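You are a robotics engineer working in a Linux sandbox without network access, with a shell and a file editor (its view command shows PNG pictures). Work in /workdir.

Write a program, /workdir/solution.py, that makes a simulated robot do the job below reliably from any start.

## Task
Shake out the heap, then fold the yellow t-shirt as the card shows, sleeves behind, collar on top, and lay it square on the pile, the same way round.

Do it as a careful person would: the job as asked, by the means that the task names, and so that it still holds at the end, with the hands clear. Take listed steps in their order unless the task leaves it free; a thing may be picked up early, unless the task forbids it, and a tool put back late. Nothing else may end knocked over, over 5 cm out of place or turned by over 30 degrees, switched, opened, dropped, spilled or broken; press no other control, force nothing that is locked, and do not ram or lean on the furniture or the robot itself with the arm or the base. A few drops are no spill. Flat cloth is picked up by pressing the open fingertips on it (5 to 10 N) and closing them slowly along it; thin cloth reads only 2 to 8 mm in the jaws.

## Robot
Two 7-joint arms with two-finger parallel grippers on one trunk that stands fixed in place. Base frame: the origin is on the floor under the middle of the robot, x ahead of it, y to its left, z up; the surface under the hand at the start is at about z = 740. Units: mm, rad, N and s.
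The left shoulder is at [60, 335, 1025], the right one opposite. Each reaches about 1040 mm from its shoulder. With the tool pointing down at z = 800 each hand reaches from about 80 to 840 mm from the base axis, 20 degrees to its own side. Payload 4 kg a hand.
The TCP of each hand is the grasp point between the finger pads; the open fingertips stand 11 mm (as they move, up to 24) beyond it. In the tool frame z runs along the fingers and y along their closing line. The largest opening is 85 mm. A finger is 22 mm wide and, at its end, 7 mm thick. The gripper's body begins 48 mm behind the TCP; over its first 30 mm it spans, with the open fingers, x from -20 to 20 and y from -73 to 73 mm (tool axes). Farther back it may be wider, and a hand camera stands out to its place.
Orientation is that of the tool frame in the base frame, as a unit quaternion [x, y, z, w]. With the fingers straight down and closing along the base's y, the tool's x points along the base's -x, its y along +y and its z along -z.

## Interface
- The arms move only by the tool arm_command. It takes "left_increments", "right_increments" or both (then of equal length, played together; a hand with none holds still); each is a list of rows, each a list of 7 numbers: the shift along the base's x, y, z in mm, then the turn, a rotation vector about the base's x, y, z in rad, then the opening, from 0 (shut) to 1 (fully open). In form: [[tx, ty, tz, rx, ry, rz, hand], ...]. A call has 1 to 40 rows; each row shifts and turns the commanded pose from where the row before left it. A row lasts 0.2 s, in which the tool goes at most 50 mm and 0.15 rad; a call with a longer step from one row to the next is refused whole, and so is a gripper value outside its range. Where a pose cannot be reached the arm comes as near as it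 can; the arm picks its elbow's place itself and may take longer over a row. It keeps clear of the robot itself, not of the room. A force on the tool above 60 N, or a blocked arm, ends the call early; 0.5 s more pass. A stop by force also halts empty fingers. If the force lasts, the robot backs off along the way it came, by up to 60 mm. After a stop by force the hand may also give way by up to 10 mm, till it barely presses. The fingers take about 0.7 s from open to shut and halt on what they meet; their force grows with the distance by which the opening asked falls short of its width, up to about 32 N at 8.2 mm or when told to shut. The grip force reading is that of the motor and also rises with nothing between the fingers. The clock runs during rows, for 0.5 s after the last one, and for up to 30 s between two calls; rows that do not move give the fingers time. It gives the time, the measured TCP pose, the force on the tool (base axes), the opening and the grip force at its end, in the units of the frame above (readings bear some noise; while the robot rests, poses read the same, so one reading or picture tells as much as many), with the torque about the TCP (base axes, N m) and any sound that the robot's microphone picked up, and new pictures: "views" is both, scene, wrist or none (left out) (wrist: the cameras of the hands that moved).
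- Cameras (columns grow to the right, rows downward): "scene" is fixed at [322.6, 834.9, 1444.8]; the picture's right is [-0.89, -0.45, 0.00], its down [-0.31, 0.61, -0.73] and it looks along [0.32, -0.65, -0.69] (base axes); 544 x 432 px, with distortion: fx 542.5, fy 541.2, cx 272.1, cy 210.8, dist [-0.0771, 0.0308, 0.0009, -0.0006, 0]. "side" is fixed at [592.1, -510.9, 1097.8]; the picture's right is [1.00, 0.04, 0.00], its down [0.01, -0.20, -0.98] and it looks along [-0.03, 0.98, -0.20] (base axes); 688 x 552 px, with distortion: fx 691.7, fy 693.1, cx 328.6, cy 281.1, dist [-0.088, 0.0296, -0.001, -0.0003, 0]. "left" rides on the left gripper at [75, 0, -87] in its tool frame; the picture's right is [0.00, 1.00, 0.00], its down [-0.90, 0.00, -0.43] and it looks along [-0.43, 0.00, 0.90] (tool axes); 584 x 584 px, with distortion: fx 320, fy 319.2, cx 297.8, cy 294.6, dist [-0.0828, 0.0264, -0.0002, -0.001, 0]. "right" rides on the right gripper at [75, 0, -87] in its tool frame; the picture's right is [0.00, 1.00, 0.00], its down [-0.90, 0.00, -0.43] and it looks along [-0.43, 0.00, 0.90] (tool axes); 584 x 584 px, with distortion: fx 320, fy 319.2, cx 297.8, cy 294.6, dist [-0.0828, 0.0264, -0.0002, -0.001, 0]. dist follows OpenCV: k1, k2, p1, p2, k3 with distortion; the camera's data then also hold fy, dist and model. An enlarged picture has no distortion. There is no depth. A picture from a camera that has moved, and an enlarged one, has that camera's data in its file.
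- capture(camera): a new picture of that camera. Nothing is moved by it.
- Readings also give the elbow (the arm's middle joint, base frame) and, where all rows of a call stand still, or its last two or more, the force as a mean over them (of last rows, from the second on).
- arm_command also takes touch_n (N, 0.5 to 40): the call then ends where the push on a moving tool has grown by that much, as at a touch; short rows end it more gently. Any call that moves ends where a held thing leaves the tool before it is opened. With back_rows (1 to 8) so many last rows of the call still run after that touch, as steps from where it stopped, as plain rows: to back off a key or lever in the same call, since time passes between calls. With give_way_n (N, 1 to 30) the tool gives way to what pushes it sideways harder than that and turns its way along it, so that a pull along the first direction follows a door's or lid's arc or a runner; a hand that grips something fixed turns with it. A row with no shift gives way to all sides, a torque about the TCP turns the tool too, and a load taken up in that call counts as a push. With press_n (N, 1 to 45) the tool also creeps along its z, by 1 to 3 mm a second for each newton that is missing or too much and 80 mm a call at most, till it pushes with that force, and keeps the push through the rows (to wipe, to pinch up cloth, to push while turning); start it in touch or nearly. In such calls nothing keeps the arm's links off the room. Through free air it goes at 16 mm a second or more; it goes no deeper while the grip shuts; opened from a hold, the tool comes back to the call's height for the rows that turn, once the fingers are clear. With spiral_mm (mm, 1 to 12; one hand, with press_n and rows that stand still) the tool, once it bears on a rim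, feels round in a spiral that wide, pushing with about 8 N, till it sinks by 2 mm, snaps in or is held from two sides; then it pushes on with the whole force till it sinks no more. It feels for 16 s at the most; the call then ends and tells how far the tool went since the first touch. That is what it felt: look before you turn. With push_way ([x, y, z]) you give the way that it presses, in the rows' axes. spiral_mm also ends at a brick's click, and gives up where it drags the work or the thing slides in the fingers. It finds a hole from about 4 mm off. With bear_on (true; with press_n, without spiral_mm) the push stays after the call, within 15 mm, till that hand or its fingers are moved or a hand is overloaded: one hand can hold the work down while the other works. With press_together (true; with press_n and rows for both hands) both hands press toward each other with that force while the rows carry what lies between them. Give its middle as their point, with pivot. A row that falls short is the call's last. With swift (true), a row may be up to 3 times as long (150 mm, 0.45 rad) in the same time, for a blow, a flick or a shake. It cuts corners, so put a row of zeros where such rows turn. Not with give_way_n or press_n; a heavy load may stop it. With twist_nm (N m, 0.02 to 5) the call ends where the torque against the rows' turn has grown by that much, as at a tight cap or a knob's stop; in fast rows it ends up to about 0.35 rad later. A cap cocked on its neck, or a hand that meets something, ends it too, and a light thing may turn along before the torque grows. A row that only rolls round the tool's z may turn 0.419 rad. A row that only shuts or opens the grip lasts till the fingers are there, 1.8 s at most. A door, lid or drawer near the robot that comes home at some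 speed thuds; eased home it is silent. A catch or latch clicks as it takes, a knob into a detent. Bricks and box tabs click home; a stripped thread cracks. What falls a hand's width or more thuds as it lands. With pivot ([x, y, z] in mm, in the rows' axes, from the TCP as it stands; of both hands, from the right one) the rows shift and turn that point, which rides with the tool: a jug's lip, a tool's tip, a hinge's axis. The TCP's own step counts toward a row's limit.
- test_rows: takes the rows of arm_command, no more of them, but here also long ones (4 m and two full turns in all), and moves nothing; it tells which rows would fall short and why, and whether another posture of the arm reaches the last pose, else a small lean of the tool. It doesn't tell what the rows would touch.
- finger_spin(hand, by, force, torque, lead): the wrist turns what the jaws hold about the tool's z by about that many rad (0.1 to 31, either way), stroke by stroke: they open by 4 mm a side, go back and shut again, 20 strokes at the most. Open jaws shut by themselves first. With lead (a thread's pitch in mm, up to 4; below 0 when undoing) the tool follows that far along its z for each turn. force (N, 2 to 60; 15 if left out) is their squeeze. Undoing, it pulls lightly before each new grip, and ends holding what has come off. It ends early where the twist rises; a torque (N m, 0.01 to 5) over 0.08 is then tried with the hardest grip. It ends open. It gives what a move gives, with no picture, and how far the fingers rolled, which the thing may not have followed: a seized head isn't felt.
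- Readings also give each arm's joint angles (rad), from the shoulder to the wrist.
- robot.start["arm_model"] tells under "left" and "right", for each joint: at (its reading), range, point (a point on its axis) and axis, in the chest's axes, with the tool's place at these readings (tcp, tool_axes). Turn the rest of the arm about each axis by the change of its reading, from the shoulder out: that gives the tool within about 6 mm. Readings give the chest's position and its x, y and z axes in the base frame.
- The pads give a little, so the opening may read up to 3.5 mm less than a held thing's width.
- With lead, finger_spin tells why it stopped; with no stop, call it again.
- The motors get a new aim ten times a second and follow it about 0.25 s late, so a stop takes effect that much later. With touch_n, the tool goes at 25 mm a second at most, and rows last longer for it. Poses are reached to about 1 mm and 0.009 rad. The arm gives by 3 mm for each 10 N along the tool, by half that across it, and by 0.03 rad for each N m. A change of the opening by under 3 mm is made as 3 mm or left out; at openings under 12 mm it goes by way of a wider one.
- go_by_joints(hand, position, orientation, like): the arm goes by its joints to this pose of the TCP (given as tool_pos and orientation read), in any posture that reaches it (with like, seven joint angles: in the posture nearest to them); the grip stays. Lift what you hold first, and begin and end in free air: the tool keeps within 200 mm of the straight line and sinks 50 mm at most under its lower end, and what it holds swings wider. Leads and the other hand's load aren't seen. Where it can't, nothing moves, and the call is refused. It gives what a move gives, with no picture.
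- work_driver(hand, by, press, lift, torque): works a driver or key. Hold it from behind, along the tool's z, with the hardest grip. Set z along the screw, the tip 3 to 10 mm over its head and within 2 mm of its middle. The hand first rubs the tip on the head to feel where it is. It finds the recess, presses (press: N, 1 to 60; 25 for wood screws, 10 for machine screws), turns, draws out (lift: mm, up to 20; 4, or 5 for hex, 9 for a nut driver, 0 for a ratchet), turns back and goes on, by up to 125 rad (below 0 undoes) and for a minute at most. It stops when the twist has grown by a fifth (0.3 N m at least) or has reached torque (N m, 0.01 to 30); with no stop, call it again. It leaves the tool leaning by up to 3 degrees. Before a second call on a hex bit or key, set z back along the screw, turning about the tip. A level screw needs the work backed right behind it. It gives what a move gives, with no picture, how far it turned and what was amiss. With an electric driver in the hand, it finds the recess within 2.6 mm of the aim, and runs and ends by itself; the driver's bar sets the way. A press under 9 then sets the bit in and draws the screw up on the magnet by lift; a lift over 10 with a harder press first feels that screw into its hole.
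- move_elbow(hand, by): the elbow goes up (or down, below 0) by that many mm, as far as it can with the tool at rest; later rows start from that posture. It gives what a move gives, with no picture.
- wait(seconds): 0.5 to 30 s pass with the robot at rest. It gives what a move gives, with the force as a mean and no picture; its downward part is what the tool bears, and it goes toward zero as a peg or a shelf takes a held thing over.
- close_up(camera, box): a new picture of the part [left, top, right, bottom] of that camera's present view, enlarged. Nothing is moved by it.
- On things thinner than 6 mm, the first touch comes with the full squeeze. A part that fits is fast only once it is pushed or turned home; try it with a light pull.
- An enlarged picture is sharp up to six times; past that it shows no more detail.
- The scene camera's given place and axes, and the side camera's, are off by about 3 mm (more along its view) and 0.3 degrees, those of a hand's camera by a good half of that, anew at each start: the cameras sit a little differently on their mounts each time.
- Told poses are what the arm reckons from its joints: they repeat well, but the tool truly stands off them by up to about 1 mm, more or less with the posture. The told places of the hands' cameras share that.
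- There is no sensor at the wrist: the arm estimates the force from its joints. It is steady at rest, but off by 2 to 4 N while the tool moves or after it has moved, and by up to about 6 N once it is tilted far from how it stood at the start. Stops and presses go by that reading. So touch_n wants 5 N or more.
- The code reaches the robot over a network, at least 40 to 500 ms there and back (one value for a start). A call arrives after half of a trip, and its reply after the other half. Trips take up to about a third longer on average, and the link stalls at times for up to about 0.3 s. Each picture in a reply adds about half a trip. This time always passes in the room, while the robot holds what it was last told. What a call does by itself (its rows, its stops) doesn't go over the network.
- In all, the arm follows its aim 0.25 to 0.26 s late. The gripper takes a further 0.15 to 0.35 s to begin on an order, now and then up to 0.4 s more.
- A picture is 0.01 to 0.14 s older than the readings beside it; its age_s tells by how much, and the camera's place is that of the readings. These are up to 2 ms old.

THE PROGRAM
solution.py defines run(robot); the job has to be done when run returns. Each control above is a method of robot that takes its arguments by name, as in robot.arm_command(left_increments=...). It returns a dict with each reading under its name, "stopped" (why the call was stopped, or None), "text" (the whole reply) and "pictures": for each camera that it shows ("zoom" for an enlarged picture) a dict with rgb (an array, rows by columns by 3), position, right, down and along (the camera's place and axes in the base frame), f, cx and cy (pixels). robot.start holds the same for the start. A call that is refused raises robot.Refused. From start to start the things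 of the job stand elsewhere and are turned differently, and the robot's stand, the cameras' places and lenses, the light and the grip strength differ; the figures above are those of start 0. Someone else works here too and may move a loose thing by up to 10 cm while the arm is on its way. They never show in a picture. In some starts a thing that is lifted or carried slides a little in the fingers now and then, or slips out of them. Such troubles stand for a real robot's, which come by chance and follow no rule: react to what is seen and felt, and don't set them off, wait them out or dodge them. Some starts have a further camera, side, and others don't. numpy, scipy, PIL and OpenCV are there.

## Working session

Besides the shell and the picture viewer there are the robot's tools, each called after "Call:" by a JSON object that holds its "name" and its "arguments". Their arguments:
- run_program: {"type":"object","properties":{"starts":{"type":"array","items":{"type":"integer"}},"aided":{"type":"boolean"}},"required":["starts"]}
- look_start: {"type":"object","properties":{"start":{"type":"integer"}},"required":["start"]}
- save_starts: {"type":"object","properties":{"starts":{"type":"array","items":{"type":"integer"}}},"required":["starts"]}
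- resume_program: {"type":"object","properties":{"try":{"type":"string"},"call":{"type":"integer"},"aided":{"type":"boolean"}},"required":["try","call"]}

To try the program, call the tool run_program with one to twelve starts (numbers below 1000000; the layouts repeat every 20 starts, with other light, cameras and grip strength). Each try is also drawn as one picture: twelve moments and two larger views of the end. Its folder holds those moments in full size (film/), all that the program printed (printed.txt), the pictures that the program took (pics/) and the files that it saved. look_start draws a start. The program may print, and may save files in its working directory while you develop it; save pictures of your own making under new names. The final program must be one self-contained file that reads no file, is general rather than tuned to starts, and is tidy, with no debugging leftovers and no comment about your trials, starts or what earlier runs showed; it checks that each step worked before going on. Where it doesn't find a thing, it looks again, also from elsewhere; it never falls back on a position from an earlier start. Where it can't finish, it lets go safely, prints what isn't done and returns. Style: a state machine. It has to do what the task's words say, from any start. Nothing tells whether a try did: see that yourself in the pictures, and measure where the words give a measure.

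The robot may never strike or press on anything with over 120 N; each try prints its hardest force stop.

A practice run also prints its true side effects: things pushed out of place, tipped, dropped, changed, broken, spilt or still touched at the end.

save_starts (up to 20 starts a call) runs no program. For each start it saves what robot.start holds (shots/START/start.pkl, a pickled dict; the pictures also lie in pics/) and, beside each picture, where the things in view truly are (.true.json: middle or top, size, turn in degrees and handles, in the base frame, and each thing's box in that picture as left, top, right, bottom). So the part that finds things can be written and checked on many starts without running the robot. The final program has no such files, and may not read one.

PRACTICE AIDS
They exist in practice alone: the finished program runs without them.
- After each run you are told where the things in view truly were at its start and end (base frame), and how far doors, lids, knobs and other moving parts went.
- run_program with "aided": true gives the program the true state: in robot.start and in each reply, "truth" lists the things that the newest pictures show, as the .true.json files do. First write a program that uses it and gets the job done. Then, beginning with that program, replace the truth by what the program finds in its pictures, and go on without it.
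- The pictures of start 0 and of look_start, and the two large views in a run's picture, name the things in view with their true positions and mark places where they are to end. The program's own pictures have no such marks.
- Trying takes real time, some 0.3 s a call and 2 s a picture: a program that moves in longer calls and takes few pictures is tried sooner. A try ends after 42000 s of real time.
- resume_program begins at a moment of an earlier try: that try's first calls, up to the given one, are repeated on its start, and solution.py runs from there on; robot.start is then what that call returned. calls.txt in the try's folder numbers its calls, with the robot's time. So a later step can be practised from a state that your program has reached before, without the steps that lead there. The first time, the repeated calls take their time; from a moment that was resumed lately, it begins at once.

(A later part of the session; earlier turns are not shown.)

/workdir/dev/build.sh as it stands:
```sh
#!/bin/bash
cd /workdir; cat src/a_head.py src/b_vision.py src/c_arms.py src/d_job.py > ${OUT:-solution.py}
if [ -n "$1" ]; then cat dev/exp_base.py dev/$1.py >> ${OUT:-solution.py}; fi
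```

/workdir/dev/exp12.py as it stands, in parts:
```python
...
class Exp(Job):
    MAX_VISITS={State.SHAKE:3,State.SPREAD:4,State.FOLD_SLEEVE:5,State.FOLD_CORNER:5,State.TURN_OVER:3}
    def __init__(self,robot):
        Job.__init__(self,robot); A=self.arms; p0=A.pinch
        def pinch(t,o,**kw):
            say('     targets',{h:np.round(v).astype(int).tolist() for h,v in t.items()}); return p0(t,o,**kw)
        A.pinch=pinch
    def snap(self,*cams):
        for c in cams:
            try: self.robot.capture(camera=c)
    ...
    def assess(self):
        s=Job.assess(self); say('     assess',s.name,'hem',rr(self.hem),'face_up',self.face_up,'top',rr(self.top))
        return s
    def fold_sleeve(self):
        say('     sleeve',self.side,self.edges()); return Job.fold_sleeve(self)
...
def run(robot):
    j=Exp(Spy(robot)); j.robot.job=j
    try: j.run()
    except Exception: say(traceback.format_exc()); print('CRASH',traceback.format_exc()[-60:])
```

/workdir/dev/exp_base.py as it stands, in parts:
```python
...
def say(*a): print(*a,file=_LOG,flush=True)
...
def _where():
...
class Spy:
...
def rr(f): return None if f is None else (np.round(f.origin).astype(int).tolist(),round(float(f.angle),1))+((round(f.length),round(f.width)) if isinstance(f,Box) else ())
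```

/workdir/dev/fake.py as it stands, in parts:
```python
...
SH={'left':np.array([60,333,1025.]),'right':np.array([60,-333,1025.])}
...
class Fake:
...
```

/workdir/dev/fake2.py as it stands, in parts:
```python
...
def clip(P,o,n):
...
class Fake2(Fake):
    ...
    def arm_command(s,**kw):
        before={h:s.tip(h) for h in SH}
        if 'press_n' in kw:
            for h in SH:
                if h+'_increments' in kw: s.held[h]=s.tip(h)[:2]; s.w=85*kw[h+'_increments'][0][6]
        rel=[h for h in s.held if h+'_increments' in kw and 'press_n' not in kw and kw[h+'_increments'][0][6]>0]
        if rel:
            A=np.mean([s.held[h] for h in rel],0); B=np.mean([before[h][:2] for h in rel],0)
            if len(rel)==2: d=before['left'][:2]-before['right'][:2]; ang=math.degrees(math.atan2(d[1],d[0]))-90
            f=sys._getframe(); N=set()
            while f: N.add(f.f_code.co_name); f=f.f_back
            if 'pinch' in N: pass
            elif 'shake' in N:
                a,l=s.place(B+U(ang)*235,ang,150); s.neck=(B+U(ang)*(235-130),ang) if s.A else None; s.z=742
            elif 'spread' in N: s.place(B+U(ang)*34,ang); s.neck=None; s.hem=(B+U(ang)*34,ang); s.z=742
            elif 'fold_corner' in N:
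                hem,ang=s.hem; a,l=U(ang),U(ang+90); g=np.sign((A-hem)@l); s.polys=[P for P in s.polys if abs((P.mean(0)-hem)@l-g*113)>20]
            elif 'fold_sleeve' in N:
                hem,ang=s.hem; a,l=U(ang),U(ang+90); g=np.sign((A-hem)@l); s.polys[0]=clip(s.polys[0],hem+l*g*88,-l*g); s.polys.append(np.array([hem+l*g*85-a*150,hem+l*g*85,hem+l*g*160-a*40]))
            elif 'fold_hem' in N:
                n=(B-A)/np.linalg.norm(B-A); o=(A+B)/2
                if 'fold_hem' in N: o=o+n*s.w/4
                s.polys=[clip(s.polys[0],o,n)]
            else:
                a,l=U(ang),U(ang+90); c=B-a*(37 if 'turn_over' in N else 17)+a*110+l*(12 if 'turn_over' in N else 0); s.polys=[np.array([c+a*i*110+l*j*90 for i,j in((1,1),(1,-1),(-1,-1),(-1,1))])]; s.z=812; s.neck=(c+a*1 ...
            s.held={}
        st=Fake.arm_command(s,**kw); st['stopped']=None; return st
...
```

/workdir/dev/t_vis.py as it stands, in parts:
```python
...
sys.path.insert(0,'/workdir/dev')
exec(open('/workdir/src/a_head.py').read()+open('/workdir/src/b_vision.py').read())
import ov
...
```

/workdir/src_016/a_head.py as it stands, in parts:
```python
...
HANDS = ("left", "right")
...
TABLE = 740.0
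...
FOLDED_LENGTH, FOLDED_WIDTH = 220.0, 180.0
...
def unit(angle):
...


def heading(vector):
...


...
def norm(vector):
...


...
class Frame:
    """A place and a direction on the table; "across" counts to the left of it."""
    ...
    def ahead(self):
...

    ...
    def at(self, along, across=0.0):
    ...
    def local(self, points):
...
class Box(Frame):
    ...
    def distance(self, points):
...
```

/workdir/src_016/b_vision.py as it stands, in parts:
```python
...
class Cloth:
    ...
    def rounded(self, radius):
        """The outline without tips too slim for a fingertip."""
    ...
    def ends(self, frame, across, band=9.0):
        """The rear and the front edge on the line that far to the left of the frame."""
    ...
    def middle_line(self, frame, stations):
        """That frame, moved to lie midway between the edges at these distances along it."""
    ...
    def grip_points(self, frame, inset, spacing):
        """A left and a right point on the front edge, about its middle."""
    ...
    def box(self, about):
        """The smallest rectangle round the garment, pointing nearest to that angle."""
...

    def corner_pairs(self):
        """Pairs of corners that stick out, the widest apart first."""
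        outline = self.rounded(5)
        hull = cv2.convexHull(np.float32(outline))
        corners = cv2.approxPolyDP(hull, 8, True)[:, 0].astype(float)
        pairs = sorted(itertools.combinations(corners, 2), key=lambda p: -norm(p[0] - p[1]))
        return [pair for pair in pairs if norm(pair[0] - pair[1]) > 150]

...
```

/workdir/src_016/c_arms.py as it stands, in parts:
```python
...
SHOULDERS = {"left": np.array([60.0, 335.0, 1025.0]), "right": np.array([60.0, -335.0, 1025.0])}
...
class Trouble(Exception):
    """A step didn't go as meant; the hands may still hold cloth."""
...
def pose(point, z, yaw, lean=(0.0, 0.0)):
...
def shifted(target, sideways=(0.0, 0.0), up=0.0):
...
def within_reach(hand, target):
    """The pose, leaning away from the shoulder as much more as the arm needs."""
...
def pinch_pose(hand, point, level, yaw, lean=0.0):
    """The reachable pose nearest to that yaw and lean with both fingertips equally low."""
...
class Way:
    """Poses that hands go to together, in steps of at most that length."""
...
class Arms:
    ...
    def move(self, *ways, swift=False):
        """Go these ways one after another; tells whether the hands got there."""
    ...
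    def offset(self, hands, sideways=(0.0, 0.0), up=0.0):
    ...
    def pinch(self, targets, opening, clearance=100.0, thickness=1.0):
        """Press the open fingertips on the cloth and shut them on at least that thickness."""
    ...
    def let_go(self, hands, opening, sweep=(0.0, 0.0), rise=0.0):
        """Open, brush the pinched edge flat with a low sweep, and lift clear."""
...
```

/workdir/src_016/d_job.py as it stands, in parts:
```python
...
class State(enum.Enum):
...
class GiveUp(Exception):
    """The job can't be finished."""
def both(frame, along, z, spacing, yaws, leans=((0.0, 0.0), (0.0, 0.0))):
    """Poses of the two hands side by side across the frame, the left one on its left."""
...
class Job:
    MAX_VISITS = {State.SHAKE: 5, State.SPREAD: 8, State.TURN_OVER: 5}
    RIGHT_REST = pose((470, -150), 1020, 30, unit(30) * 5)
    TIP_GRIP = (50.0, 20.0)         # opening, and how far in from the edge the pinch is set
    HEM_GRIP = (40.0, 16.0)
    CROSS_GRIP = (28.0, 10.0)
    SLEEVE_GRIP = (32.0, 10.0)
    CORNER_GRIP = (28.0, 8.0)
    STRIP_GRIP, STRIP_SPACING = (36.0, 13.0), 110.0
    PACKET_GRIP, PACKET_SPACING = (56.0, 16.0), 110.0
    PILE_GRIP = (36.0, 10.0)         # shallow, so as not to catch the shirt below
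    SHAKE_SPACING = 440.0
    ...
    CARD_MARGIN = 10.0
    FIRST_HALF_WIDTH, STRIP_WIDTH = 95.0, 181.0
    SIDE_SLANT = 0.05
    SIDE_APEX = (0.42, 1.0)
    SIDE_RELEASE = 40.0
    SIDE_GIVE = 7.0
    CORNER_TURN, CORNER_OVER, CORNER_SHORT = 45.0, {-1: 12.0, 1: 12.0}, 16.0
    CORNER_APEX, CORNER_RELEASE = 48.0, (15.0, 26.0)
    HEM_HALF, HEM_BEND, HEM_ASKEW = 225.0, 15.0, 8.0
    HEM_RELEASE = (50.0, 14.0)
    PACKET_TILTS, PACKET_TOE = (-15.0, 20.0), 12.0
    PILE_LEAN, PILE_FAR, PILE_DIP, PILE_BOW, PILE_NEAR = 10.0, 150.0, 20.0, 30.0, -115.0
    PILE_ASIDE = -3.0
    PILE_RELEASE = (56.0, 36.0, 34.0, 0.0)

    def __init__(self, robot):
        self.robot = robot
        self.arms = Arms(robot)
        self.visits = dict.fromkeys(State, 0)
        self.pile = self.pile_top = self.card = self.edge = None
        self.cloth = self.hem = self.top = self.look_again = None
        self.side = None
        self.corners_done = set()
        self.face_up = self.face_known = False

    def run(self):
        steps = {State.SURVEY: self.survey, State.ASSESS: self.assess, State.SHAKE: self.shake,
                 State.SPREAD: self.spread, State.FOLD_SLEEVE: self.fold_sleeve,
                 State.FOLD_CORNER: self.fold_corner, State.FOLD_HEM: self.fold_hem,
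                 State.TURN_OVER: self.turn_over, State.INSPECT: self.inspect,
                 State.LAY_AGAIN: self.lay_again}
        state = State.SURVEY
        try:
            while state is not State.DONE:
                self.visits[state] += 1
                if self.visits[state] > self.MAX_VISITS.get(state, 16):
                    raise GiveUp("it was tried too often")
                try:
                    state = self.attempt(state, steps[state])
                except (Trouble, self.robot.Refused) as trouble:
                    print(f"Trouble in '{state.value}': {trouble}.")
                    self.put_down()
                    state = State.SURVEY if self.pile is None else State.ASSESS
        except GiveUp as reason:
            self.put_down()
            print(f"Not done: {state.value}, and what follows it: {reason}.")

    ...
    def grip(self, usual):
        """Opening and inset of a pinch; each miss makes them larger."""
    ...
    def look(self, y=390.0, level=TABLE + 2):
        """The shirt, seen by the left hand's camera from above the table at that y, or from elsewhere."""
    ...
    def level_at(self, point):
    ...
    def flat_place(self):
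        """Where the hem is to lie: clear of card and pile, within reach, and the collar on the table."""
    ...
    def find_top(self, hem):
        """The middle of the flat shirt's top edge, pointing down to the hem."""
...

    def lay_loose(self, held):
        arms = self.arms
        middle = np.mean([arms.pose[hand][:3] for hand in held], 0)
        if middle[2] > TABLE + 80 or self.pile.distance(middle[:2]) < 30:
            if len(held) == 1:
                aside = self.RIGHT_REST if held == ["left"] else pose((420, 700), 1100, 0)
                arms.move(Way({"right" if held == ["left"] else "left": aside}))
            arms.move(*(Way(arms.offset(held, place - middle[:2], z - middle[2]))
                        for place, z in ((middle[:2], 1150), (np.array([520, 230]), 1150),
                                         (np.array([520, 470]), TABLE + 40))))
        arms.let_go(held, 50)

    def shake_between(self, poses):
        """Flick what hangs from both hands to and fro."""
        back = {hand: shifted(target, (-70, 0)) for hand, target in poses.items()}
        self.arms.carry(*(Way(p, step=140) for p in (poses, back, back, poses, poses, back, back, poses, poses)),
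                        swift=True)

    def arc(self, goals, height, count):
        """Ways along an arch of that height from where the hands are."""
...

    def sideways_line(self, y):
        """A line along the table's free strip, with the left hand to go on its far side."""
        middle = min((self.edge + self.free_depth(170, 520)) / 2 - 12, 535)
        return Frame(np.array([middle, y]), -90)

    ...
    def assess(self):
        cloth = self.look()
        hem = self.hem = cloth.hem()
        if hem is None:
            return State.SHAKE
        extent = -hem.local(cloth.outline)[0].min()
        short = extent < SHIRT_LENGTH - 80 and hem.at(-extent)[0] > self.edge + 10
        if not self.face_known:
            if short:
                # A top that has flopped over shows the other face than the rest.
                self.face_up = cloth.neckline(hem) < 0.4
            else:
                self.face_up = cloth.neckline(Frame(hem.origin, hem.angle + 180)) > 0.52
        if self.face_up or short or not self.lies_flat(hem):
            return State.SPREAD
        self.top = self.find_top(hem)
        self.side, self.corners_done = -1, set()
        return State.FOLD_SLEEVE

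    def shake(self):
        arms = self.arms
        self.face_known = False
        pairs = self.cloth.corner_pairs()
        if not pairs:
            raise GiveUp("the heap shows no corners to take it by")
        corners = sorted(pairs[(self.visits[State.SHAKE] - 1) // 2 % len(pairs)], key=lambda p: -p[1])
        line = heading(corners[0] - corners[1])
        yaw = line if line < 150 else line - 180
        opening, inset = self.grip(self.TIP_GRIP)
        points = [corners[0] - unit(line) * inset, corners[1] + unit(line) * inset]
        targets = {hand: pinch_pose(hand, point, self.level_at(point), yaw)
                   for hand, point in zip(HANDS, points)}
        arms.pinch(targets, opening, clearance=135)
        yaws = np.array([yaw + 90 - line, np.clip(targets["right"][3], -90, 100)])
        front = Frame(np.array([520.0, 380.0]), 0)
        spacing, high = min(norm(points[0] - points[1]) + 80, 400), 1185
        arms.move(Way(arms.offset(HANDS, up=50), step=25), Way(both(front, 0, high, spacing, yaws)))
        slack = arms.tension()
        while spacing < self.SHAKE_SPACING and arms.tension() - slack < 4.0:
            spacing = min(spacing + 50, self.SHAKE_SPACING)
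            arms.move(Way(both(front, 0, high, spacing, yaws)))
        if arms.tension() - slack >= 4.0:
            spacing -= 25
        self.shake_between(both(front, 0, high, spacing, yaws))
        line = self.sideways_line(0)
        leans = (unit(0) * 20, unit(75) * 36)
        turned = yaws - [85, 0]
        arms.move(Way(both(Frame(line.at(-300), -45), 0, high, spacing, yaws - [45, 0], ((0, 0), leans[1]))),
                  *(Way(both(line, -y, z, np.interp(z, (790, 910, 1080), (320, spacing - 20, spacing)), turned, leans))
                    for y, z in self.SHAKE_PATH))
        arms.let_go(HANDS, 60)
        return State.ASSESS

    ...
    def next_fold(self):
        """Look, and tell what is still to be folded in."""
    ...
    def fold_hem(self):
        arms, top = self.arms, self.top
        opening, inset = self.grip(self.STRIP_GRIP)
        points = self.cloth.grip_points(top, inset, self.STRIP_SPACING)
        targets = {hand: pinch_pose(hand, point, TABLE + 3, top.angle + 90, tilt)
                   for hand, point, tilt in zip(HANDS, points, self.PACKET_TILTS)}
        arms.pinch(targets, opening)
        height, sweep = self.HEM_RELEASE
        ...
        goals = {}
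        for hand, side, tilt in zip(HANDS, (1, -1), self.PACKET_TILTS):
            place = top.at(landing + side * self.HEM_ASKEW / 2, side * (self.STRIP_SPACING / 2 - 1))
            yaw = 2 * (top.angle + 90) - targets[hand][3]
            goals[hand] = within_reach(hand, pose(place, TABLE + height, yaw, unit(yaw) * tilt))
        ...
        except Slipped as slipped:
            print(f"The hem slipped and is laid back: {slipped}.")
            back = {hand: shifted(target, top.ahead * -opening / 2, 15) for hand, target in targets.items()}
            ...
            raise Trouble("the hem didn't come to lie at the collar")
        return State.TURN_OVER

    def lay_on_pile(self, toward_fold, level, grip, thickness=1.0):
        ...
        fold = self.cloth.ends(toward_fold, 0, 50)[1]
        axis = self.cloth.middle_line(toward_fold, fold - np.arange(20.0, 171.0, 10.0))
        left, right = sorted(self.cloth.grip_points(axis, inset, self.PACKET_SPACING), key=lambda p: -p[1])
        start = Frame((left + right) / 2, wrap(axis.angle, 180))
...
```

```bash
cd /workdir; python3 - <<'E'
p='src/d_job.py'; s=open(p).read()
def rep(a,b,n=1):
    global s
    assert s.count(a)==n,(a,s.count(a)); s=s.replace(a,b)
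def between(a,b,new):
    global s
    i=s.index(a); j=s.index(b,i); s=s[:i]+new+s[j:]
rep("MAX_VISITS = {State.SHAKE: 5, State.SPREAD: 8, State.TURN_OVER: 5}","MAX_VISITS = {State.SHAKE: 9, State.SPREAD: 10, State.TURN_OVER: 5}")
rep("self.MAX_VISITS.get(state, 16)","self.MAX_VISITS.get(state, 24)")
rep("HEM_HALF, HEM_BEND, HEM_ASKEW = 225.0, 15.0, 8.0","HEM_HALF, HEM_BEND, HEM_ASKEW, HEM_ASIDE = 225.0, 15.0, 7.0, 5.0")
rep("side * (self.STRIP_SPACING / 2 - 1))","\n                           self.HEM_ASIDE + side * (self.STRIP_SPACING / 2 - 1))".lstrip(' '))
rep("self.HEM_ASKEW / 2, \n","self.HEM_ASKEW / 2,\n")
rep("""        self.corners_done = set()
        self.face_up""","""        self.corners_done = set()
        self.spreads = 0
        self.face_up""")
between("    def lay_loose(self, held):","    def shake_between",'''    def lay_loose(self, held):
        """Let go of what lies on the table; trail what hangs out along its free strip first."""
        arms = self.arms
        middle = np.mean([arms.pose[hand][:3] for hand in held], 0)
        if middle[2] > TABLE + 130 or self.pile.distance(middle[:2]) < 30:
            x = self.sideways_line().origin[0] - (70 if "right" in held else 0)
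            path = [(middle[:2], 1175), *((np.array([x, y]), z) for y, z in self.SHAKE_PATH)]
            if len(held) == 1:
                hand, = held
                aside = {"right": self.RIGHT_REST} if hand == "left" else {"left": self.LEFT_REST}
                ways = [{hand: within_reach(hand, pose(place, z, 30))} for place, z in path]
                arms.move(Way(aside), *map(Way, ways))
            else:
                arms.move(*(Way(arms.offset(held, place - middle[:2], z - middle[2])) for place, z in path))
        elif middle[2] > TABLE + 40:
            arms.move(Way(arms.offset(held, up=TABLE + 30 - middle[2]), step=25))
        arms.let_go(held, 50)

''')
rep("""    TIP_GRIP = (50.0""","""    LEFT_REST = pose((400, 760), 1120, 45)
    TIP_GRIP = (50.0""")
rep("def sideways_line(self, y):","def sideways_line(self, y=0.0):")
rep("self.sideways_line(0)","self.sideways_line()")
rep("""            return State.SPREAD
        self.top = self.find_top(hem)""","""            return State.SPREAD if self.spreads < 4 else State.SHAKE
        self.top = self.find_top(hem)""")
between("    def shake(self):","        arms.move(Way(arms.offset(HANDS, up=50), step=25)",'''    def heap_grips(self, inset):
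        """Pinch poses at the two corners within reach that lie widest apart; misses lead on to others."""
        for pair in self.cloth.corner_pairs(self.edge + 15)[self.arms.misses // 2:]:
            right, left = sorted(pair, key=lambda corner: norm(corner - SHOULDERS["right"][:2]))
            line = heading(left - right)
            points = (left - unit(line) * inset, right + unit(line) * inset)
            with contextlib.suppress(Trouble):
                return {hand: pinch_pose(hand, point, self.level_at(point), line)
                        for hand, point in zip(HANDS, points)}
        raise GiveUp("the heap shows no corners to take it by")

    def shake(self):
        arms = self.arms
        self.face_known, self.spreads = False, 0
        opening, inset = self.grip(self.TIP_GRIP)
        targets = self.heap_grips(inset)
        arms.pinch(targets, opening, clearance=135)
        yaws = np.array([90, np.clip(targets["right"][3], -90, 100)])
        front, high = Frame(np.array([520.0, 380.0]), 0), 1185
        spacing = np.clip(norm(targets["left"][:2] - targets["right"][:2]) - 10, 290, 390)
''')
rep("""        turned = yaws - [85, 0]
        arms.move(Way(both(Frame(line.at(-300), -45), 0, high, spacing, yaws - [45, 0], ((0, 0), leans[1]))),
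                  *(Way(both(line, -y, z, np.interp(z, (790, 910, 1080), (320, spacing - 20, spacing)), turned, leans))
                    for y, z in self.SHAKE_PATH))
""","""        narrowing = (790, 910, 1080), (min(320, spacing - 20), spacing - 20, spacing)
        arms.move(Way(both(Frame(line.at(-300), -45), 0, high, spacing, yaws - [45, 0], ((0, 0), leans[1]))),
                  *(Way(both(line, -y, z, np.interp(z, *narrowing), yaws - [85, 0], leans))
                    for y, z in self.SHAKE_PATH))
""")
rep("""        self.face_known = False
        place = self.flat_place()""","""        self.face_known = False
        self.spreads += 1
        place = self.flat_place()""")
between("            print(f\"The hem slipped and is laid back","        return State.TURN_OVER",'''            print(f"The hem slipped: {slipped}.")
            if top.local(arms.pose["left"][:2])[0] > landing + 120:
                back = {hand: shifted(target, top.ahead * -opening / 2, 15) for hand, target in targets.items()}
                arms.move(*self.arc(back, 0.3 * norm(back["left"][:2] - arms.pose["left"][:2]), 12))
                arms.let_go(HANDS, opening, top.ahead * 15)
                return self.next_fold()
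            arms.move(Way(goals, step=25))
        arms.let_go(HANDS, opening, top.ahead * -sweep)
        cloth = self.look(top.at(FOLDED_LENGTH)[1], TABLE + 14)
        fold, width = cloth.ends(top, 0, 50)[1], cloth.box(top.angle).width
        if abs(hem - self.HEM_HALF - fold) > 45 or width > FOLDED_WIDTH + 45:
            raise Trouble("the hem didn't come to lie at the collar")
''')
rep("""        axis = self.cloth.middle_line(toward_fold, fold - np.arange(20.0, 171.0, 10.0))
""","""        on_table = (toward_fold.at(fold)[0] - self.edge - 90 * abs(toward_fold.ahead[1])
                    if toward_fold.ahead[0] > 0 else math.inf)
        axis = self.cloth.middle_line(toward_fold, fold - np.arange(20.0, np.clip(on_table, 81, 171), 10.0))
""")
open(p,'w').write(s)
p='src/b_vision.py'; s=open(p).read()
rep('''    def corner_pairs(self):
        """Pairs of corners that stick out, the widest apart first."""
        outline = self.rounded(5)
        hull = cv2.convexHull(np.float32(outline))
''','''    def corner_pairs(self, least_x):
        """Pairs of corners that stick out beyond that x, the widest apart first."""
        outline = self.rounded(5)
        outline = outline[outline[:, 0] > least_x]
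        if len(outline) < 3:
            return []
        hull = cv2.convexHull(np.float32(outline))
''')
open(p,'w').write(s)
E
grep -n "HEM_ASIDE" -A1 -B1 src/d_job.py; grep -h "packet" runs/016*/log.txt | cut -c1-60
```

```text
56-    CORNER_APEX, CORNER_RELEASE = 48.0, (15.0, 26.0)
57:    HEM_HALF, HEM_BEND, HEM_ASKEW, HEM_ASIDE = 225.0, 15.0, 7.0, 5.0
58-    HEM_RELEASE = (50.0, 14.0)
--
490-            place = top.at(landing + side * self.HEM_ASKEW / 2,
491:                           self.HEM_ASIDE + side * (self.STRIP_SPACING / 2 - 1))
492-            yaw = 2 * (top.angle + 90) - targets[hand][3]
     packet ([419, 368], -14.0, 221, 185)
     packet ([412, 519], -17.4, 219, 190)
     packet ([469, 373], -12.8, 220, 185)
     packet ([426, 464], -13.3, 224, 197)
     packet ([394, 363], -1.8, 169, 187)
     packet ([478, 376], -14.4, 216, 181)
     packet ([449, 386], -16.0, 226, 183)
     packet ([448, 509], -21.8, 219, 188)
     packet ([458, 393], -11.8, 220, 195)
     packet ([433, 355], -13.2, 212, 183)
     packet ([424, 402], -12.1, 219, 188)
     packet ([399, 349], -5.2, 210, 185)
```

```bash
cd /workdir; python3 - <<'E'
p='src/d_job.py'; s=open(p).read()
i=s.index("        on_table = (toward_fold"); j=s.index("        left, right = sorted(self.cloth.grip_points(axis")
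s=s[:i]+'''        stations = fold - np.arange(20.0, 171.0, 10.0)
        on_table = sum(toward_fold.at(station)[0] > self.edge + 10 for station in stations)
        axis = self.cloth.middle_line(toward_fold, stations[:max(on_table, 6)])
'''+s[j:]
open(p,'w').write(s)
E
python3 - <<'E'
s=open('/workdir/dev/exp12.py').read()
s=s.replace("VAR={}","""# layout: [(where, nth call there, share of rows, hand)], and whether to stop once the shirt lies flat again
SL={0:([('shake.shake_between',1,.3,'right')],1),1:([('shake.shake_between',1,.3,'left')],1),
 2:([('spread.shake_between',1,.3,'right')],1),3:([('spread.shake_between',1,.3,'left')],1),
 5:([('spread.shake_between',1,.3,'right')],1),6:([('spread.shake_between',1,.3,'left')],1),
 7:([('spread',1,.4,'right')],1),9:([('spread',2,.6,'left')],1),
 8:([('fold_hem',1,.4,'right')],0),10:([('fold_hem',1,.75,'right')],0),
 11:([('turn_over.lay_on_pile',1,.5,'right')],1),
 12:([('fold_sleeve',1,.4,'left'),('fold_corner',1,.45,'left'),('turn_over.lay_on_pile',2,.3,'left')],1)}
VAR={k:dict(SLIPS=v[0],STOP=v[1]) for k,v in SL.items()}
class Slippy(Spy):
    seen={}
    def arm_command(s,**kw):
        w=_where(); n=s.seen[w]=s.seen.get(w,0)+1
        hit=[x for x in s.job.SLIPS if x[:2]==(w,n)]
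        if not hit: return Spy.arm_command(s,**kw)
        _,_,share,hand=hit[0]; s.job.SLIPS.remove(hit[0]); key=hand+'_increments'; m=max(int(len(kw[key])*share),1)
        Spy.arm_command(s,**{k:(v[:m] if k.endswith('increments') else v) for k,v in kw.items()})
        z=[0.]*6; Spy.arm_command(s,**{key:[z+[.45]]*2})
        r=dict(Spy.arm_command(s,**{key:[[0,0,8.,0,0,0,.45],z+[0.],z+[0.]]})); say('     FORCED',hit)
        r['stopped']=f'forced ({hand} hand): the held thing left the tool'; r['text']=r['stopped']; return r""")
s=s.replace("    MAX_VISITS={State.SHAKE:3,State.SPREAD:4,State.FOLD_SLEEVE:5,State.FOLD_CORNER:5,State.TURN_OVER:3}","    SLIPS=[];STOP=0\n    MAX_VISITS={State.SHAKE:5,State.SPREAD:6,State.FOLD_SLEEVE:7,State.FOLD_CORNER:7,State.TURN_OVER:3}")
s=s.replace("""rr(self.top))
        return s
    def fold_sleeve""","""rr(self.top),'area',self.cloth.area)
        if s is State.FOLD_SLEEVE and self.STOP and not self.SLIPS: print('flat again'); return State.DONE
        if time.time()-_T0>9500: print('out of time'); return State.DONE
        return s
    def fold_sleeve""")
s=s.replace("j=Exp(Spy(robot))","j=Exp(Slippy(robot))")
open('/workdir/dev/exp13.py','w').write(s)
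E
dev/build.sh; python3 dev/fake2.py 3 10 2>&1 | grep -v go_by | cut -c1-200;  dev/build.sh exp13; python3 dev/fake2.py 0 1 2 3 5 6 7 9 8 10 11 12 2>&1 | grep -v go_by | cut -c1-170 | head -150
```

```text
== 3
The shirt is 179 x 218 mm, 10 mm and 1 degrees off the pile.
   time 142 calls 57 pile (array([615.,  -6.]), -17.0)
== 10
The shirt is 180 x 219 mm, 10 mm and 1 degrees off the pile.
   time 146 calls 57 pile (array([632.,  -5.]), 14.0)
== 0
CRASH ocal variable 'ang' where it is not associated with a value

   time 22 calls 12 pile (array([511., -29.]), -2.0)
== 1
CRASH ocal variable 'ang' where it is not associated with a value

   time 22 calls 12 pile (array([505.,  -7.]), 11.0)
== 2
CRASH ocal variable 'ang' where it is not associated with a value

   time 46 calls 19 pile (array([613.,  -4.]), 10.0)
   [shake] #25  > WARN {'right j2': 0.14}
   [spread.pinch] #32  > WARN {'gap': (-52, 'upper', 'fore', 11, 16)}
   [spread.pinch] #33  > WARN {'gap': (-11, 'upper', 'fore', 6, 7)}
   [spread] #34  > WARN {'gap': (-31, 'upper', 'fore', 1, 17)}
== 3
CRASH ocal variable 'ang' where it is not associated with a value

   time 46 calls 19 pile (array([615.,  -6.]), -17.0)
   [shake] #22  > WARN {'right j2': 0.13}
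   [spread.pinch] #28  > WARN {'gap': (-53, 'upper', 'fore', 11, 16)}
   [spread.pinch] #29  > WARN {'gap': (-12, 'upper', 'fore', 6, 7)}
   [spread] #30  > WARN {'gap': (-32, 'upper', 'fore', 1, 17)}
== 5
CRASH ocal variable 'ang' where it is not associated with a value

   time 47 calls 19 pile (array([559.,  -3.]), 3.0)
   [shake] #22  > WARN {'right j2': 0.14}
   [spread.pinch] #28  > WARN {'left j2': 0.13}
== 6
CRASH ocal variable 'ang' where it is not associated with a value

   time 47 calls 19 pile (array([596.,  -9.]), 17.0)
   [shake] #22  > WARN {'right j2': 0.14}
   [spread.pinch] #28  > WARN {'left j2': 0.13}
== 7
CRASH ocal variable 'ang' where it is not associated with a value

   time 42 calls 18 pile (array([606.,  -1.]), 24.0)
   [shake] #22  > WARN {'right j2': 0.12}
   [spread.pinch] #28  > WARN {'gap': (-49, 'upper', 'fore', 11, 16)}
   [spread.pinch] #29  > WARN {'gap': (-11, 'upper', 'fore', 0, 7)}
        ! off right 360 1.04 [480, 233, 1220, 90, 19, 26] [0.909, 0.463, 0.042, 1.333, -0.021, 1.346, 2.274 > WARN {'gap': (-30, 'upper', 'fore', 1, 6)}
== 9
CRASH ocal variable 'ang' where it is not associated with a value

   time 51 calls 20 pile (array([626., -36.]), 3.0)
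   [shake] #22  > WARN {'right j2': 0.14}
   [spread.pinch] #28  > WARN {'left j2': 0.13}
        ! off right 424 0.26 [701, 148, 752, -96, 13, 10] [0.876, 0.436, 0.0, 1.222, 0.002, 1.482, 2.265 > WARN {'left j2': -0.09}
== 8
The hem slipped: forced (right hand): the held thing left the tool.
The shirt is 178 x 218 mm, 10 mm and 1 degrees off the pile.
   time 159 calls 66 pile (array([575.,  -2.]), -9.0)
   [shake] #22  > WARN {'right j2': 0.14}
   [spread.pinch] #28  > WARN {'gap': (-52, 'upper', 'fore', 11, 16)}
   [spread.pinch] #29  > WARN {'gap': (-11, 'upper', 'fore', 6, 7)}
   [spread] #30  > WARN {'gap': (-31, 'upper', 'fore', 1, 17)}
   [spread] #32  > WARN {'left j2': 0.03}
   [fold_sleeve.pinch] #38  > WARN {'left j2': 0.13}
   [fold_corner.pinch] #54  > WARN {'left sing': np.float64(0.16)}
   [fold_corner.pinch] #55  > WARN {'left sing': np.float64(0.16)}
   [fold_hem.look] #85  > WARN {'left j2': 0.12}
== 10
The hem slipped: forced (right hand): the held thing left the tool.
The shirt is 180 x 219 mm, 10 mm and 1 degrees off the pile.
   time 150 calls 61 pile (array([632.,  -5.]), 14.0)
   [shake] #22  > WARN {'right j2': 0.13}
   [spread.pinch] #28  > WARN {'left j2': 0.12}
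   [spread] #32  > WARN {'left j2': -0.03}
   [fold_sleeve.pinch] #38  > WARN {'left j2': 0.12}
   [fold_sleeve.look] #42  > WARN {'left j2': 0.13}
   [fold_sleeve.look] #50  > WARN {'left j2': 0.12}
   [fold_corner.pinch] #54  > WARN {'left sing': np.float64(0.13)}
   [fold_corner.pinch] #55  > WARN {'left sing': np.float64(0.13)}
   [fold_corner] #56  > WARN {'left sing': np.float64(0.16)}
   [fold_hem.look] #77  > WARN {'left j2': 0.11}
== 11
CRASH ocal variable 'ang' where it is not associated with a value

   time 131 calls 53 pile (array([600., -15.]), 16.0)
   [shake] #22  > WARN {'right j2': 0.14}
   [spread.pinch] #28  > WARN {'left j2': 0.13}
   [spread] #32  > WARN {'left j2': -0.08}
   [fold_sleeve.pinch] #38  > WARN {'left j2': 0.12}
   [fold_sleeve.look] #42  > WARN {'left j2': 0.12}
   [fold_sleeve.look] #50  > WARN {'left j2': 0.11}
   [fold_corner.pinch] #54  > WARN {'left sing': np.float64(0.17)}
   [fold_corner.pinch] #55  > WARN {'left sing': np.float64(0.17)}
   [fold_corner] #56  > WARN {'left sing': np.float64(0.17)}
   [fold_hem.look] #74  > WARN {'left j2': 0.08}
== 12
CRASH ocal variable 'ang' where it is not associated with a value

   time 132 calls 58 pile (array([507.,  -3.]), 5.0)
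   [shake] #22  > WARN {'right j2': 0.14}
   [spread.pinch] #28  > WARN {'gap': (-53, 'upper', 'fore', 11, 16)}
   [spread.pinch] #29  > WARN {'gap': (-12, 'upper', 'fore', 0, 7)}
   [spread] #30  > WARN {'gap': (-31, 'upper', 'fore', 1, 17)}
   [spread] #32  > WARN {'left j2': 0.01}
   [fold_sleeve.pinch] #38  > WARN {'left j2': 0.14}
   [fold_sleeve.look] #44  > WARN {'left j2': 0.14}
   [fold_corner.pinch] #56  > WARN {'left sing': np.float64(0.18)}
   [fold_corner.pinch] #57  > WARN {'left sing': np.float64(0.18)}
```

```bash
cd /workdir; python3 - <<'E'
s=open('/workdir/dev/fake2.py').read()
s=s.replace("""            if 'pinch' in N: pass
""","""            if 'pinch' in N: pass
            elif 'put_down' in N: s.polys=[B+np.array([(0,15),(70,-120),(60,-330),(10,-400),(-70,-300),(-50,-100)],float)]; s.neck=None; s.z=745
            elif len(rel)==1 and len(s.held)==2: del s.held[rel[0]]; st=Fake.arm_command(s,**kw); st['stopped']=None; return st
            elif len(rel)==1 and not N&{'fold_corner','fold_sleeve'}: pass
""")
open('/workdir/dev/fake2.py','w').write(s)
E
grep -n "grip_width" dev/fake.py; python3 dev/fake2.py 0 1 2 5 7 9 8 11 12 2>&1 | grep -v "go_by\|j2'\|sing" | cut -c1-170 | head -150; grep -A12 FORCED /tmp/dry/1/log.txt | cut -c1-200
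```

```text
32:                    p[h]=p[h]+r[:3];q[h]=Rot.from_rotvec(r[3:6])*q[h]; st[h+'_grip_width']=max(5,85*r[6])
== 0
Trouble in 'shake out the heap': forced (right hand): the held thing left the tool.
flat again
   time 78 calls 33 pile (array([511., -29.]), -2.0)
   [spread.pinch] #42  > WARN {'gap': (-53, 'upper', 'fore', 11, 16)}
   [spread.pinch] #43  > WARN {'gap': (-12, 'upper', 'fore', 0, 7)}
   [spread] #44  > WARN {'gap': (-31, 'upper', 'fore', 1, 17)}
== 1
Trouble in 'shake out the heap': forced (left hand): the held thing left the tool.
flat again
   time 81 calls 33 pile (array([505.,  -7.]), 11.0)
== 2
Trouble in 'lay the shirt flat, face down': forced (right hand): the held thing left the tool.
flat again
   time 101 calls 40 pile (array([613.,  -4.]), 10.0)
   [spread.pinch] #32  > WARN {'gap': (-53, 'upper', 'fore', 11, 16)}
   [spread.pinch] #33  > WARN {'gap': (-12, 'upper', 'fore', 0, 7)}
   [spread] #34  > WARN {'gap': (-31, 'upper', 'fore', 1, 17)}
   [spread.pinch] #58  > WARN {'gap': (-53, 'upper', 'fore', 11, 16)}
   [spread.pinch] #59  > WARN {'gap': (-12, 'upper', 'fore', 0, 7)}
   [spread] #60  > WARN {'gap': (-31, 'upper', 'fore', 1, 17)}
== 5
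Trouble in 'lay the shirt flat, face down': forced (right hand): the held thing left the tool.
flat again
   time 106 calls 40 pile (array([559.,  -3.]), 3.0)
== 7
Trouble in 'lay the shirt flat, face down': forced (right hand): the held thing left the tool.
flat again
   time 100 calls 39 pile (array([606.,  -1.]), 24.0)
   [spread.pinch] #28  > WARN {'gap': (-49, 'upper', 'fore', 11, 16)}
   [spread.pinch] #29  > WARN {'gap': (-11, 'upper', 'fore', 0, 7)}
        ! off right 360 1.04 [480, 233, 1220, 90, 19, 26] [0.909, 0.463, 0.042, 1.333, -0.021, 1.346, 2.274 > WARN {'gap': (-30, 'upper', 'fore', 1, 6)}
   [put_down.lay_loose] #33  > WARN {'gap': (7, 'upper', 'fore', 25, 27)}
   [put_down.lay_loose.let_go] #34  > WARN {'gap': (-10, 'upper', 'fore', 4, 5)}
   [assess.look] #35  > WARN {'gap': (21, 'upper', 'fore', 0, 16)}
   [spread.pinch] #51  > WARN {'gap': (-48, 'upper', 'fore', 11, 16)}
   [spread.pinch] #52  > WARN {'gap': (-10, 'upper', 'fore', 0, 7)}
   [spread] #53  > WARN {'gap': (-29, 'upper', 'fore', 1, 17)}
== 9
Trouble in 'lay the shirt flat, face down': forced (left hand): the held thing left the tool.
flat again
   time 111 calls 41 pile (array([626., -36.]), 3.0)
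== 8
The hem slipped: forced (right hand): the held thing left the tool.
The shirt is 178 x 218 mm, 10 mm and 1 degrees off the pile.
   time 159 calls 66 pile (array([575.,  -2.]), -9.0)
   [spread.pinch] #28  > WARN {'gap': (-53, 'upper', 'fore', 11, 16)}
   [spread.pinch] #29  > WARN {'gap': (-12, 'upper', 'fore', 0, 7)}
   [spread] #30  > WARN {'gap': (-31, 'upper', 'fore', 1, 17)}
== 11
Trouble in 'turn the shirt over onto the pile': forced (right hand): the held thing left the tool.
flat again
   time 190 calls 74 pile (array([600., -15.]), 16.0)
== 12
Trouble in 'turn the shirt over onto the pile': forced (left hand): the held thing left the tool.
flat again
   time 189 calls 79 pile (array([507.,  -3.]), 5.0)
   [spread.pinch] #28  > WARN {'gap': (-53, 'upper', 'fore', 11, 16)}
   [spread.pinch] #29  > WARN {'gap': (-12, 'upper', 'fore', 0, 7)}
   [spread] #30  > WARN {'gap': (-31, 'upper', 'fore', 1, 17)}
   [spread.pinch] #114  > WARN {'gap': (-53, 'upper', 'fore', 11, 16)}
   [spread.pinch] #115  > WARN {'gap': (-12, 'upper', 'fore', 0, 7)}
   [spread] #116  > WARN {'gap': (-31, 'upper', 'fore', 1, 17)}
     FORCED [('shake.shake_between', 1, 0.3, 'left')]
[put_down.lay_loose] #24 t=29 real=2 l:[442,790,794] F[0,0,0] w5.0 g0 J[-0.3,0.0,0.1,1.6,-0.0,1.5,-2.7] r:[442,350,786] F[0,0,0] w5.0 g0 J[0.9,0.4,0.0,1.2,-0.0,1.6,2.3]
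     > WARN {'right j2': 0.07, 'left j2': 0.13}
[put_down.lay_loose.let_go] #25 t=30 real=2 l:[442,790,894] F[0,0,0] w50.0 g0 J[-0.3,0.0,0.1,1.6,-0.0,1.5,-2.7] r:[442,350,886] F[0,0,0] w50.0 g0 J[0.9,0.4,0.0,1.2,-0.0,1.6,2.3]
[assess.look] #26 t=33 real=2 l:[492,390,1200] F[0,0,0] w85.0 g0 J[-0.3,0.0,0.1,1.6,-0.0,1.5,-2.7] r:[470,-150,1020] F[0,0,0] w85.0 g0 J[0.9,0.4,0.0,1.2,-0.0,1.6,2.3]
     assess SHAKE hem None face_up False top None area 40026.0
     targets {'left': [440, 340, 740, 92, 0, 0], 'right': [452, -29, 805, 92, 0, 0]}
[shake.pinch] #30 t=37 real=2 l:[440,340,746] F[0,0,0] w50.0 g0 J[-0.3,0.0,0.1,1.6,-0.0,1.5,-2.7] r:[452,-29,811] F[0,0,0] w50.0 g0 J[0.9,0.4,0.0,1.2,-0.0,1.6,2.3]
[shake.pinch] #31 t=39 real=2 l:[440,340,746] F[0,0,0] w5.0 g0 J[-0.3,0.0,0.1,1.6,-0.0,1.5,-2.7] r:[452,-29,811] F[0,0,0] w5.0 g0 J[0.9,0.4,0.0,1.2,-0.0,1.6,2.3]
[shake] #32 t=42 real=2 l:[520,560,1185] F[0,0,0] w5.0 g0 J[-0.3,0.0,0.1,1.6,-0.0,1.5,-2.7] r:[520,200,1185] F[0,0,0] w5.0 g0 J[0.9,0.4,0.0,1.2,-0.0,1.6,2.3]
[shake] #33 t=42 real=2 l:[520,585,1185] F[0,0,0] w5.0 g0 J[-0.3,0.0,0.1,1.6,-0.0,1.5,-2.7] r:[520,175,1185] F[0,0,0] w5.0 g0 J[0.9,0.4,0.0,1.2,-0.0,1.6,2.3]
[shake] #34 t=43 real=2 l:[520,600,1185] F[0,0,0] w5.0 g0 J[-0.3,0.0,0.1,1.6,-0.0,1.5,-2.7] r:[520,160,1185] F[0,0,0] w5.0 g0 J[0.9,0.4,0.0,1.2,-0.0,1.6,2.3]
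[shake.shake_between] #35 t=46 real=2 l:[520,600,1185] F[0,0,0] w5.0 g0 J[-0.3,0.0,0.1,1.6,-0.0,1.5,-2.7] r:[520,160,1185] F[0,0,0] w5.0 g0 J[0.9,0.4,0.0,1.2,-0.0,1.6,2.3]
```

```bash
cd /workdir; python3 - <<'E'
s=open('/workdir/dev/fake2.py').read()
s=s.replace("""        st=Fake.arm_command(s,**kw); st['stopped']=None; return st
    def go_by""","""        st=Fake.arm_command(s,**kw); st['stopped']=None
        for h in SH:
            if st[h+'_grip_width']<=5 and h not in s.held: st[h+'_grip_width']=0.
        return st
    def go_by""")
open('/workdir/dev/fake2.py','w').write(s)
E
python3 dev/fake2.py 0 1 2 6 7 9 8 11 12 2>&1 | grep -v "go_by\|j2'\|sing\|spread.pinch\|\[spread\]" | cut -c1-170 | head -150; grep -A7 FORCED /tmp/dry/{0,1,9}/log.txt | cut -c1-200
```

```text
== 0
Trouble in 'shake out the heap': forced (right hand): the held thing left the tool.
flat again
   time 82 calls 35 pile (array([511., -29.]), -2.0)
== 1
Trouble in 'shake out the heap': forced (left hand): the held thing left the tool.
flat again
   time 84 calls 34 pile (array([505.,  -7.]), 11.0)
== 2
Trouble in 'lay the shirt flat, face down': forced (right hand): the held thing left the tool.
flat again
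   time 105 calls 42 pile (array([613.,  -4.]), 10.0)
== 6
Trouble in 'lay the shirt flat, face down': forced (left hand): the held thing left the tool.
flat again
   time 111 calls 41 pile (array([596.,  -9.]), 17.0)
== 7
Trouble in 'lay the shirt flat, face down': forced (right hand): the held thing left the tool.
flat again
   time 95 calls 40 pile (array([606.,  -1.]), 24.0)
        ! off right 360 1.04 [480, 233, 1220, 90, 19, 26] [0.909, 0.463, 0.042, 1.333, -0.021, 1.346, 2.274 > WARN {'gap': (-30, 'upper', 'fore', 1, 6)}
== 9
Trouble in 'lay the shirt flat, face down': forced (left hand): the held thing left the tool.
flat again
   time 116 calls 43 pile (array([626., -36.]), 3.0)
== 8
The hem slipped: forced (right hand): the held thing left the tool.
The shirt is 179 x 218 mm, 10 mm and 1 degrees off the pile.
   time 159 calls 66 pile (array([575.,  -2.]), -9.0)
== 11
Trouble in 'turn the shirt over onto the pile': forced (right hand): the held thing left the tool.
flat again
   time 192 calls 75 pile (array([600., -15.]), 16.0)
== 12
Trouble in 'turn the shirt over onto the pile': forced (left hand): the held thing left the tool.
flat again
   time 195 calls 81 pile (array([507.,  -3.]), 5.0)
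/tmp/dry/0/log.txt:     FORCED [('shake.shake_between', 1, 0.3, 'right')]
/tmp/dry/0/log.txt-[put_down] #24 t=25 real=3 r:[450,160,1193] F[0,0,0] w40.0 g0 J[0.9,0.4,0.0,1.3,-0.0,1.4,2.3]
/tmp/dry/0/log.txt-[put_down.lay_loose] #25 t=33 real=3 l:[535,530,798] F[0,0,0] w5.0 g0 J[0.0,0.3,0.6,1.4,-0.2,1.4,-2.5] r:[470,-150,1020] F[0,0,0] w40.0 g0 J[0.9,0.4,0.0,1.3,-0.0,1.4,2.3]
/tmp/dry/0/log.txt-[put_down.lay_loose] #26 t=34 real=3 l:[535,570,790] F[0,0,0] w5.0 g0 J[0.0,0.3,0.6,1.4,-0.2,1.4,-2.5] r:[470,-150,1020] F[0,0,0] w40.0 g0 J[0.9,0.4,0.0,1.3,-0.0,1.4,2.3]
/tmp/dry/0/log.txt-[put_down.lay_loose.let_go] #27 t=36 real=3 l:[535,570,890] F[0,0,0] w50.0 g0 J[0.0,0.3,0.6,1.4,-0.2,1.4,-2.5]
/tmp/dry/0/log.txt-[assess.look] #28 t=38 real=3 l:[492,390,1200] F[0,0,0] w85.0 g0 J[0.0,0.3,0.6,1.4,-0.2,1.4,-2.5] r:[470,-150,1020] F[0,0,0] w85.0 g0 J[0.9,0.4,0.0,1.3,-0.0,1.4,2.3]
/tmp/dry/0/log.txt-     assess SHAKE hem None face_up False top None area 40005.0
/tmp/dry/0/log.txt-     targets {'left': [534, 561, 740, 92, 0, 0], 'right': [546, 191, 740, 92, 0, 2]}
--
/tmp/dry/1/log.txt:     FORCED [('shake.shake_between', 1, 0.3, 'left')]
/tmp/dry/1/log.txt-[put_down] #24 t=25 real=2 l:[450,600,1193] F[0,0,0] w40.0 g0 J[-0.3,0.0,0.1,1.6,-0.0,1.5,-2.7]
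/tmp/dry/1/log.txt-[put_down.lay_loose] #25 t=31 real=2 l:[400,760,1120] F[0,0,0] w40.0 g0 J[-0.3,0.0,0.1,1.6,-0.0,1.5,-2.7] r:[442,570,790] F[0,0,0] w5.0 g0 J[0.9,0.4,0.0,1.2,-0.0,1.6,2.3]
/tmp/dry/1/log.txt-[put_down.lay_loose.let_go] #26 t=33 real=2 r:[442,570,890] F[0,0,0] w50.0 g0 J[0.9,0.4,0.0,1.2,-0.0,1.6,2.3]
/tmp/dry/1/log.txt-[assess.look] #27 t=37 real=2 l:[492,390,1200] F[0,0,0] w85.0 g0 J[-0.3,0.0,0.1,1.6,-0.0,1.5,-2.7] r:[470,-150,1020] F[0,0,0] w85.0 g0 J[0.9,0.4,0.0,1.2,-0.0,1.6,2.3]
/tmp/dry/1/log.txt-     assess SHAKE hem None face_up False top None area 40151.0
/tmp/dry/1/log.txt-     targets {'left': [440, 561, 740, 92, 0, 0], 'right': [452, 191, 740, 92, 0, 0]}
/tmp/dry/1/log.txt-[shake.pinch] #31 t=40 real=3 l:[440,561,746] F[0,0,0] w50.0 g0 J[-0.3,0.0,0.1,1.6,-0.0,1.5,-2.7] r:[452,191,746] F[0,0,0] w50.0 g0 J[0.9,0.4,0.0,1.2,-0.0,1.6,2.3]
--
/tmp/dry/9/log.txt:     FORCED [('spread', 2, 0.6, 'left')]
/tmp/dry/9/log.txt-[put_down] #35 t=54 real=3 l:[365,481,1008] F[0,0,0] w40.0 g0 J[-0.1,0.1,0.5,1.8,-0.1,1.2,-2.5]
/tmp/dry/9/log.txt-     > WARN {'left j2': 0.06}
/tmp/dry/9/log.txt-[put_down.lay_loose] #36 t=63 real=3 l:[400,760,1120] F[0,0,0] w40.0 g0 J[-0.1,0.1,0.5,1.8,-0.1,1.2,-2.5] r:[465,540,796] F[0,0,0] w5.0 g0 J[0.9,0.4,0.0,1.2,0.0,1.5,2.3]
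/tmp/dry/9/log.txt-     > WARN {'left j2': 0.11}
/tmp/dry/9/log.txt-[put_down.lay_loose] #37 t=64 real=3 l:[400,760,1120] F[0,0,0] w40.0 g0 J[-0.1,0.1,0.5,1.8,-0.1,1.2,-2.5] r:[465,570,790] F[0,0,0] w5.0 g0 J[0.9,0.4,0.0,1.2,0.0,1.5,2.3]
/tmp/dry/9/log.txt-[put_down.lay_loose.let_go] #38 t=65 real=3 r:[465,570,890] F[0,0,0] w50.0 g0 J[0.9,0.4,0.0,1.2,0.0,1.5,2.3]
/tmp/dry/9/log.txt-[assess.look] #39 t=69 real=3 l:[492,390,1200] F[0,0,0] w85.0 g0 J[-0.1,0.1,0.5,1.8,-0.1,1.2,-2.5] r:[470,-150,1020] F[0,0,0] w85.0 g0 J[0.9,0.4,0.0,1.2,0.0,1.5,2.3]
```

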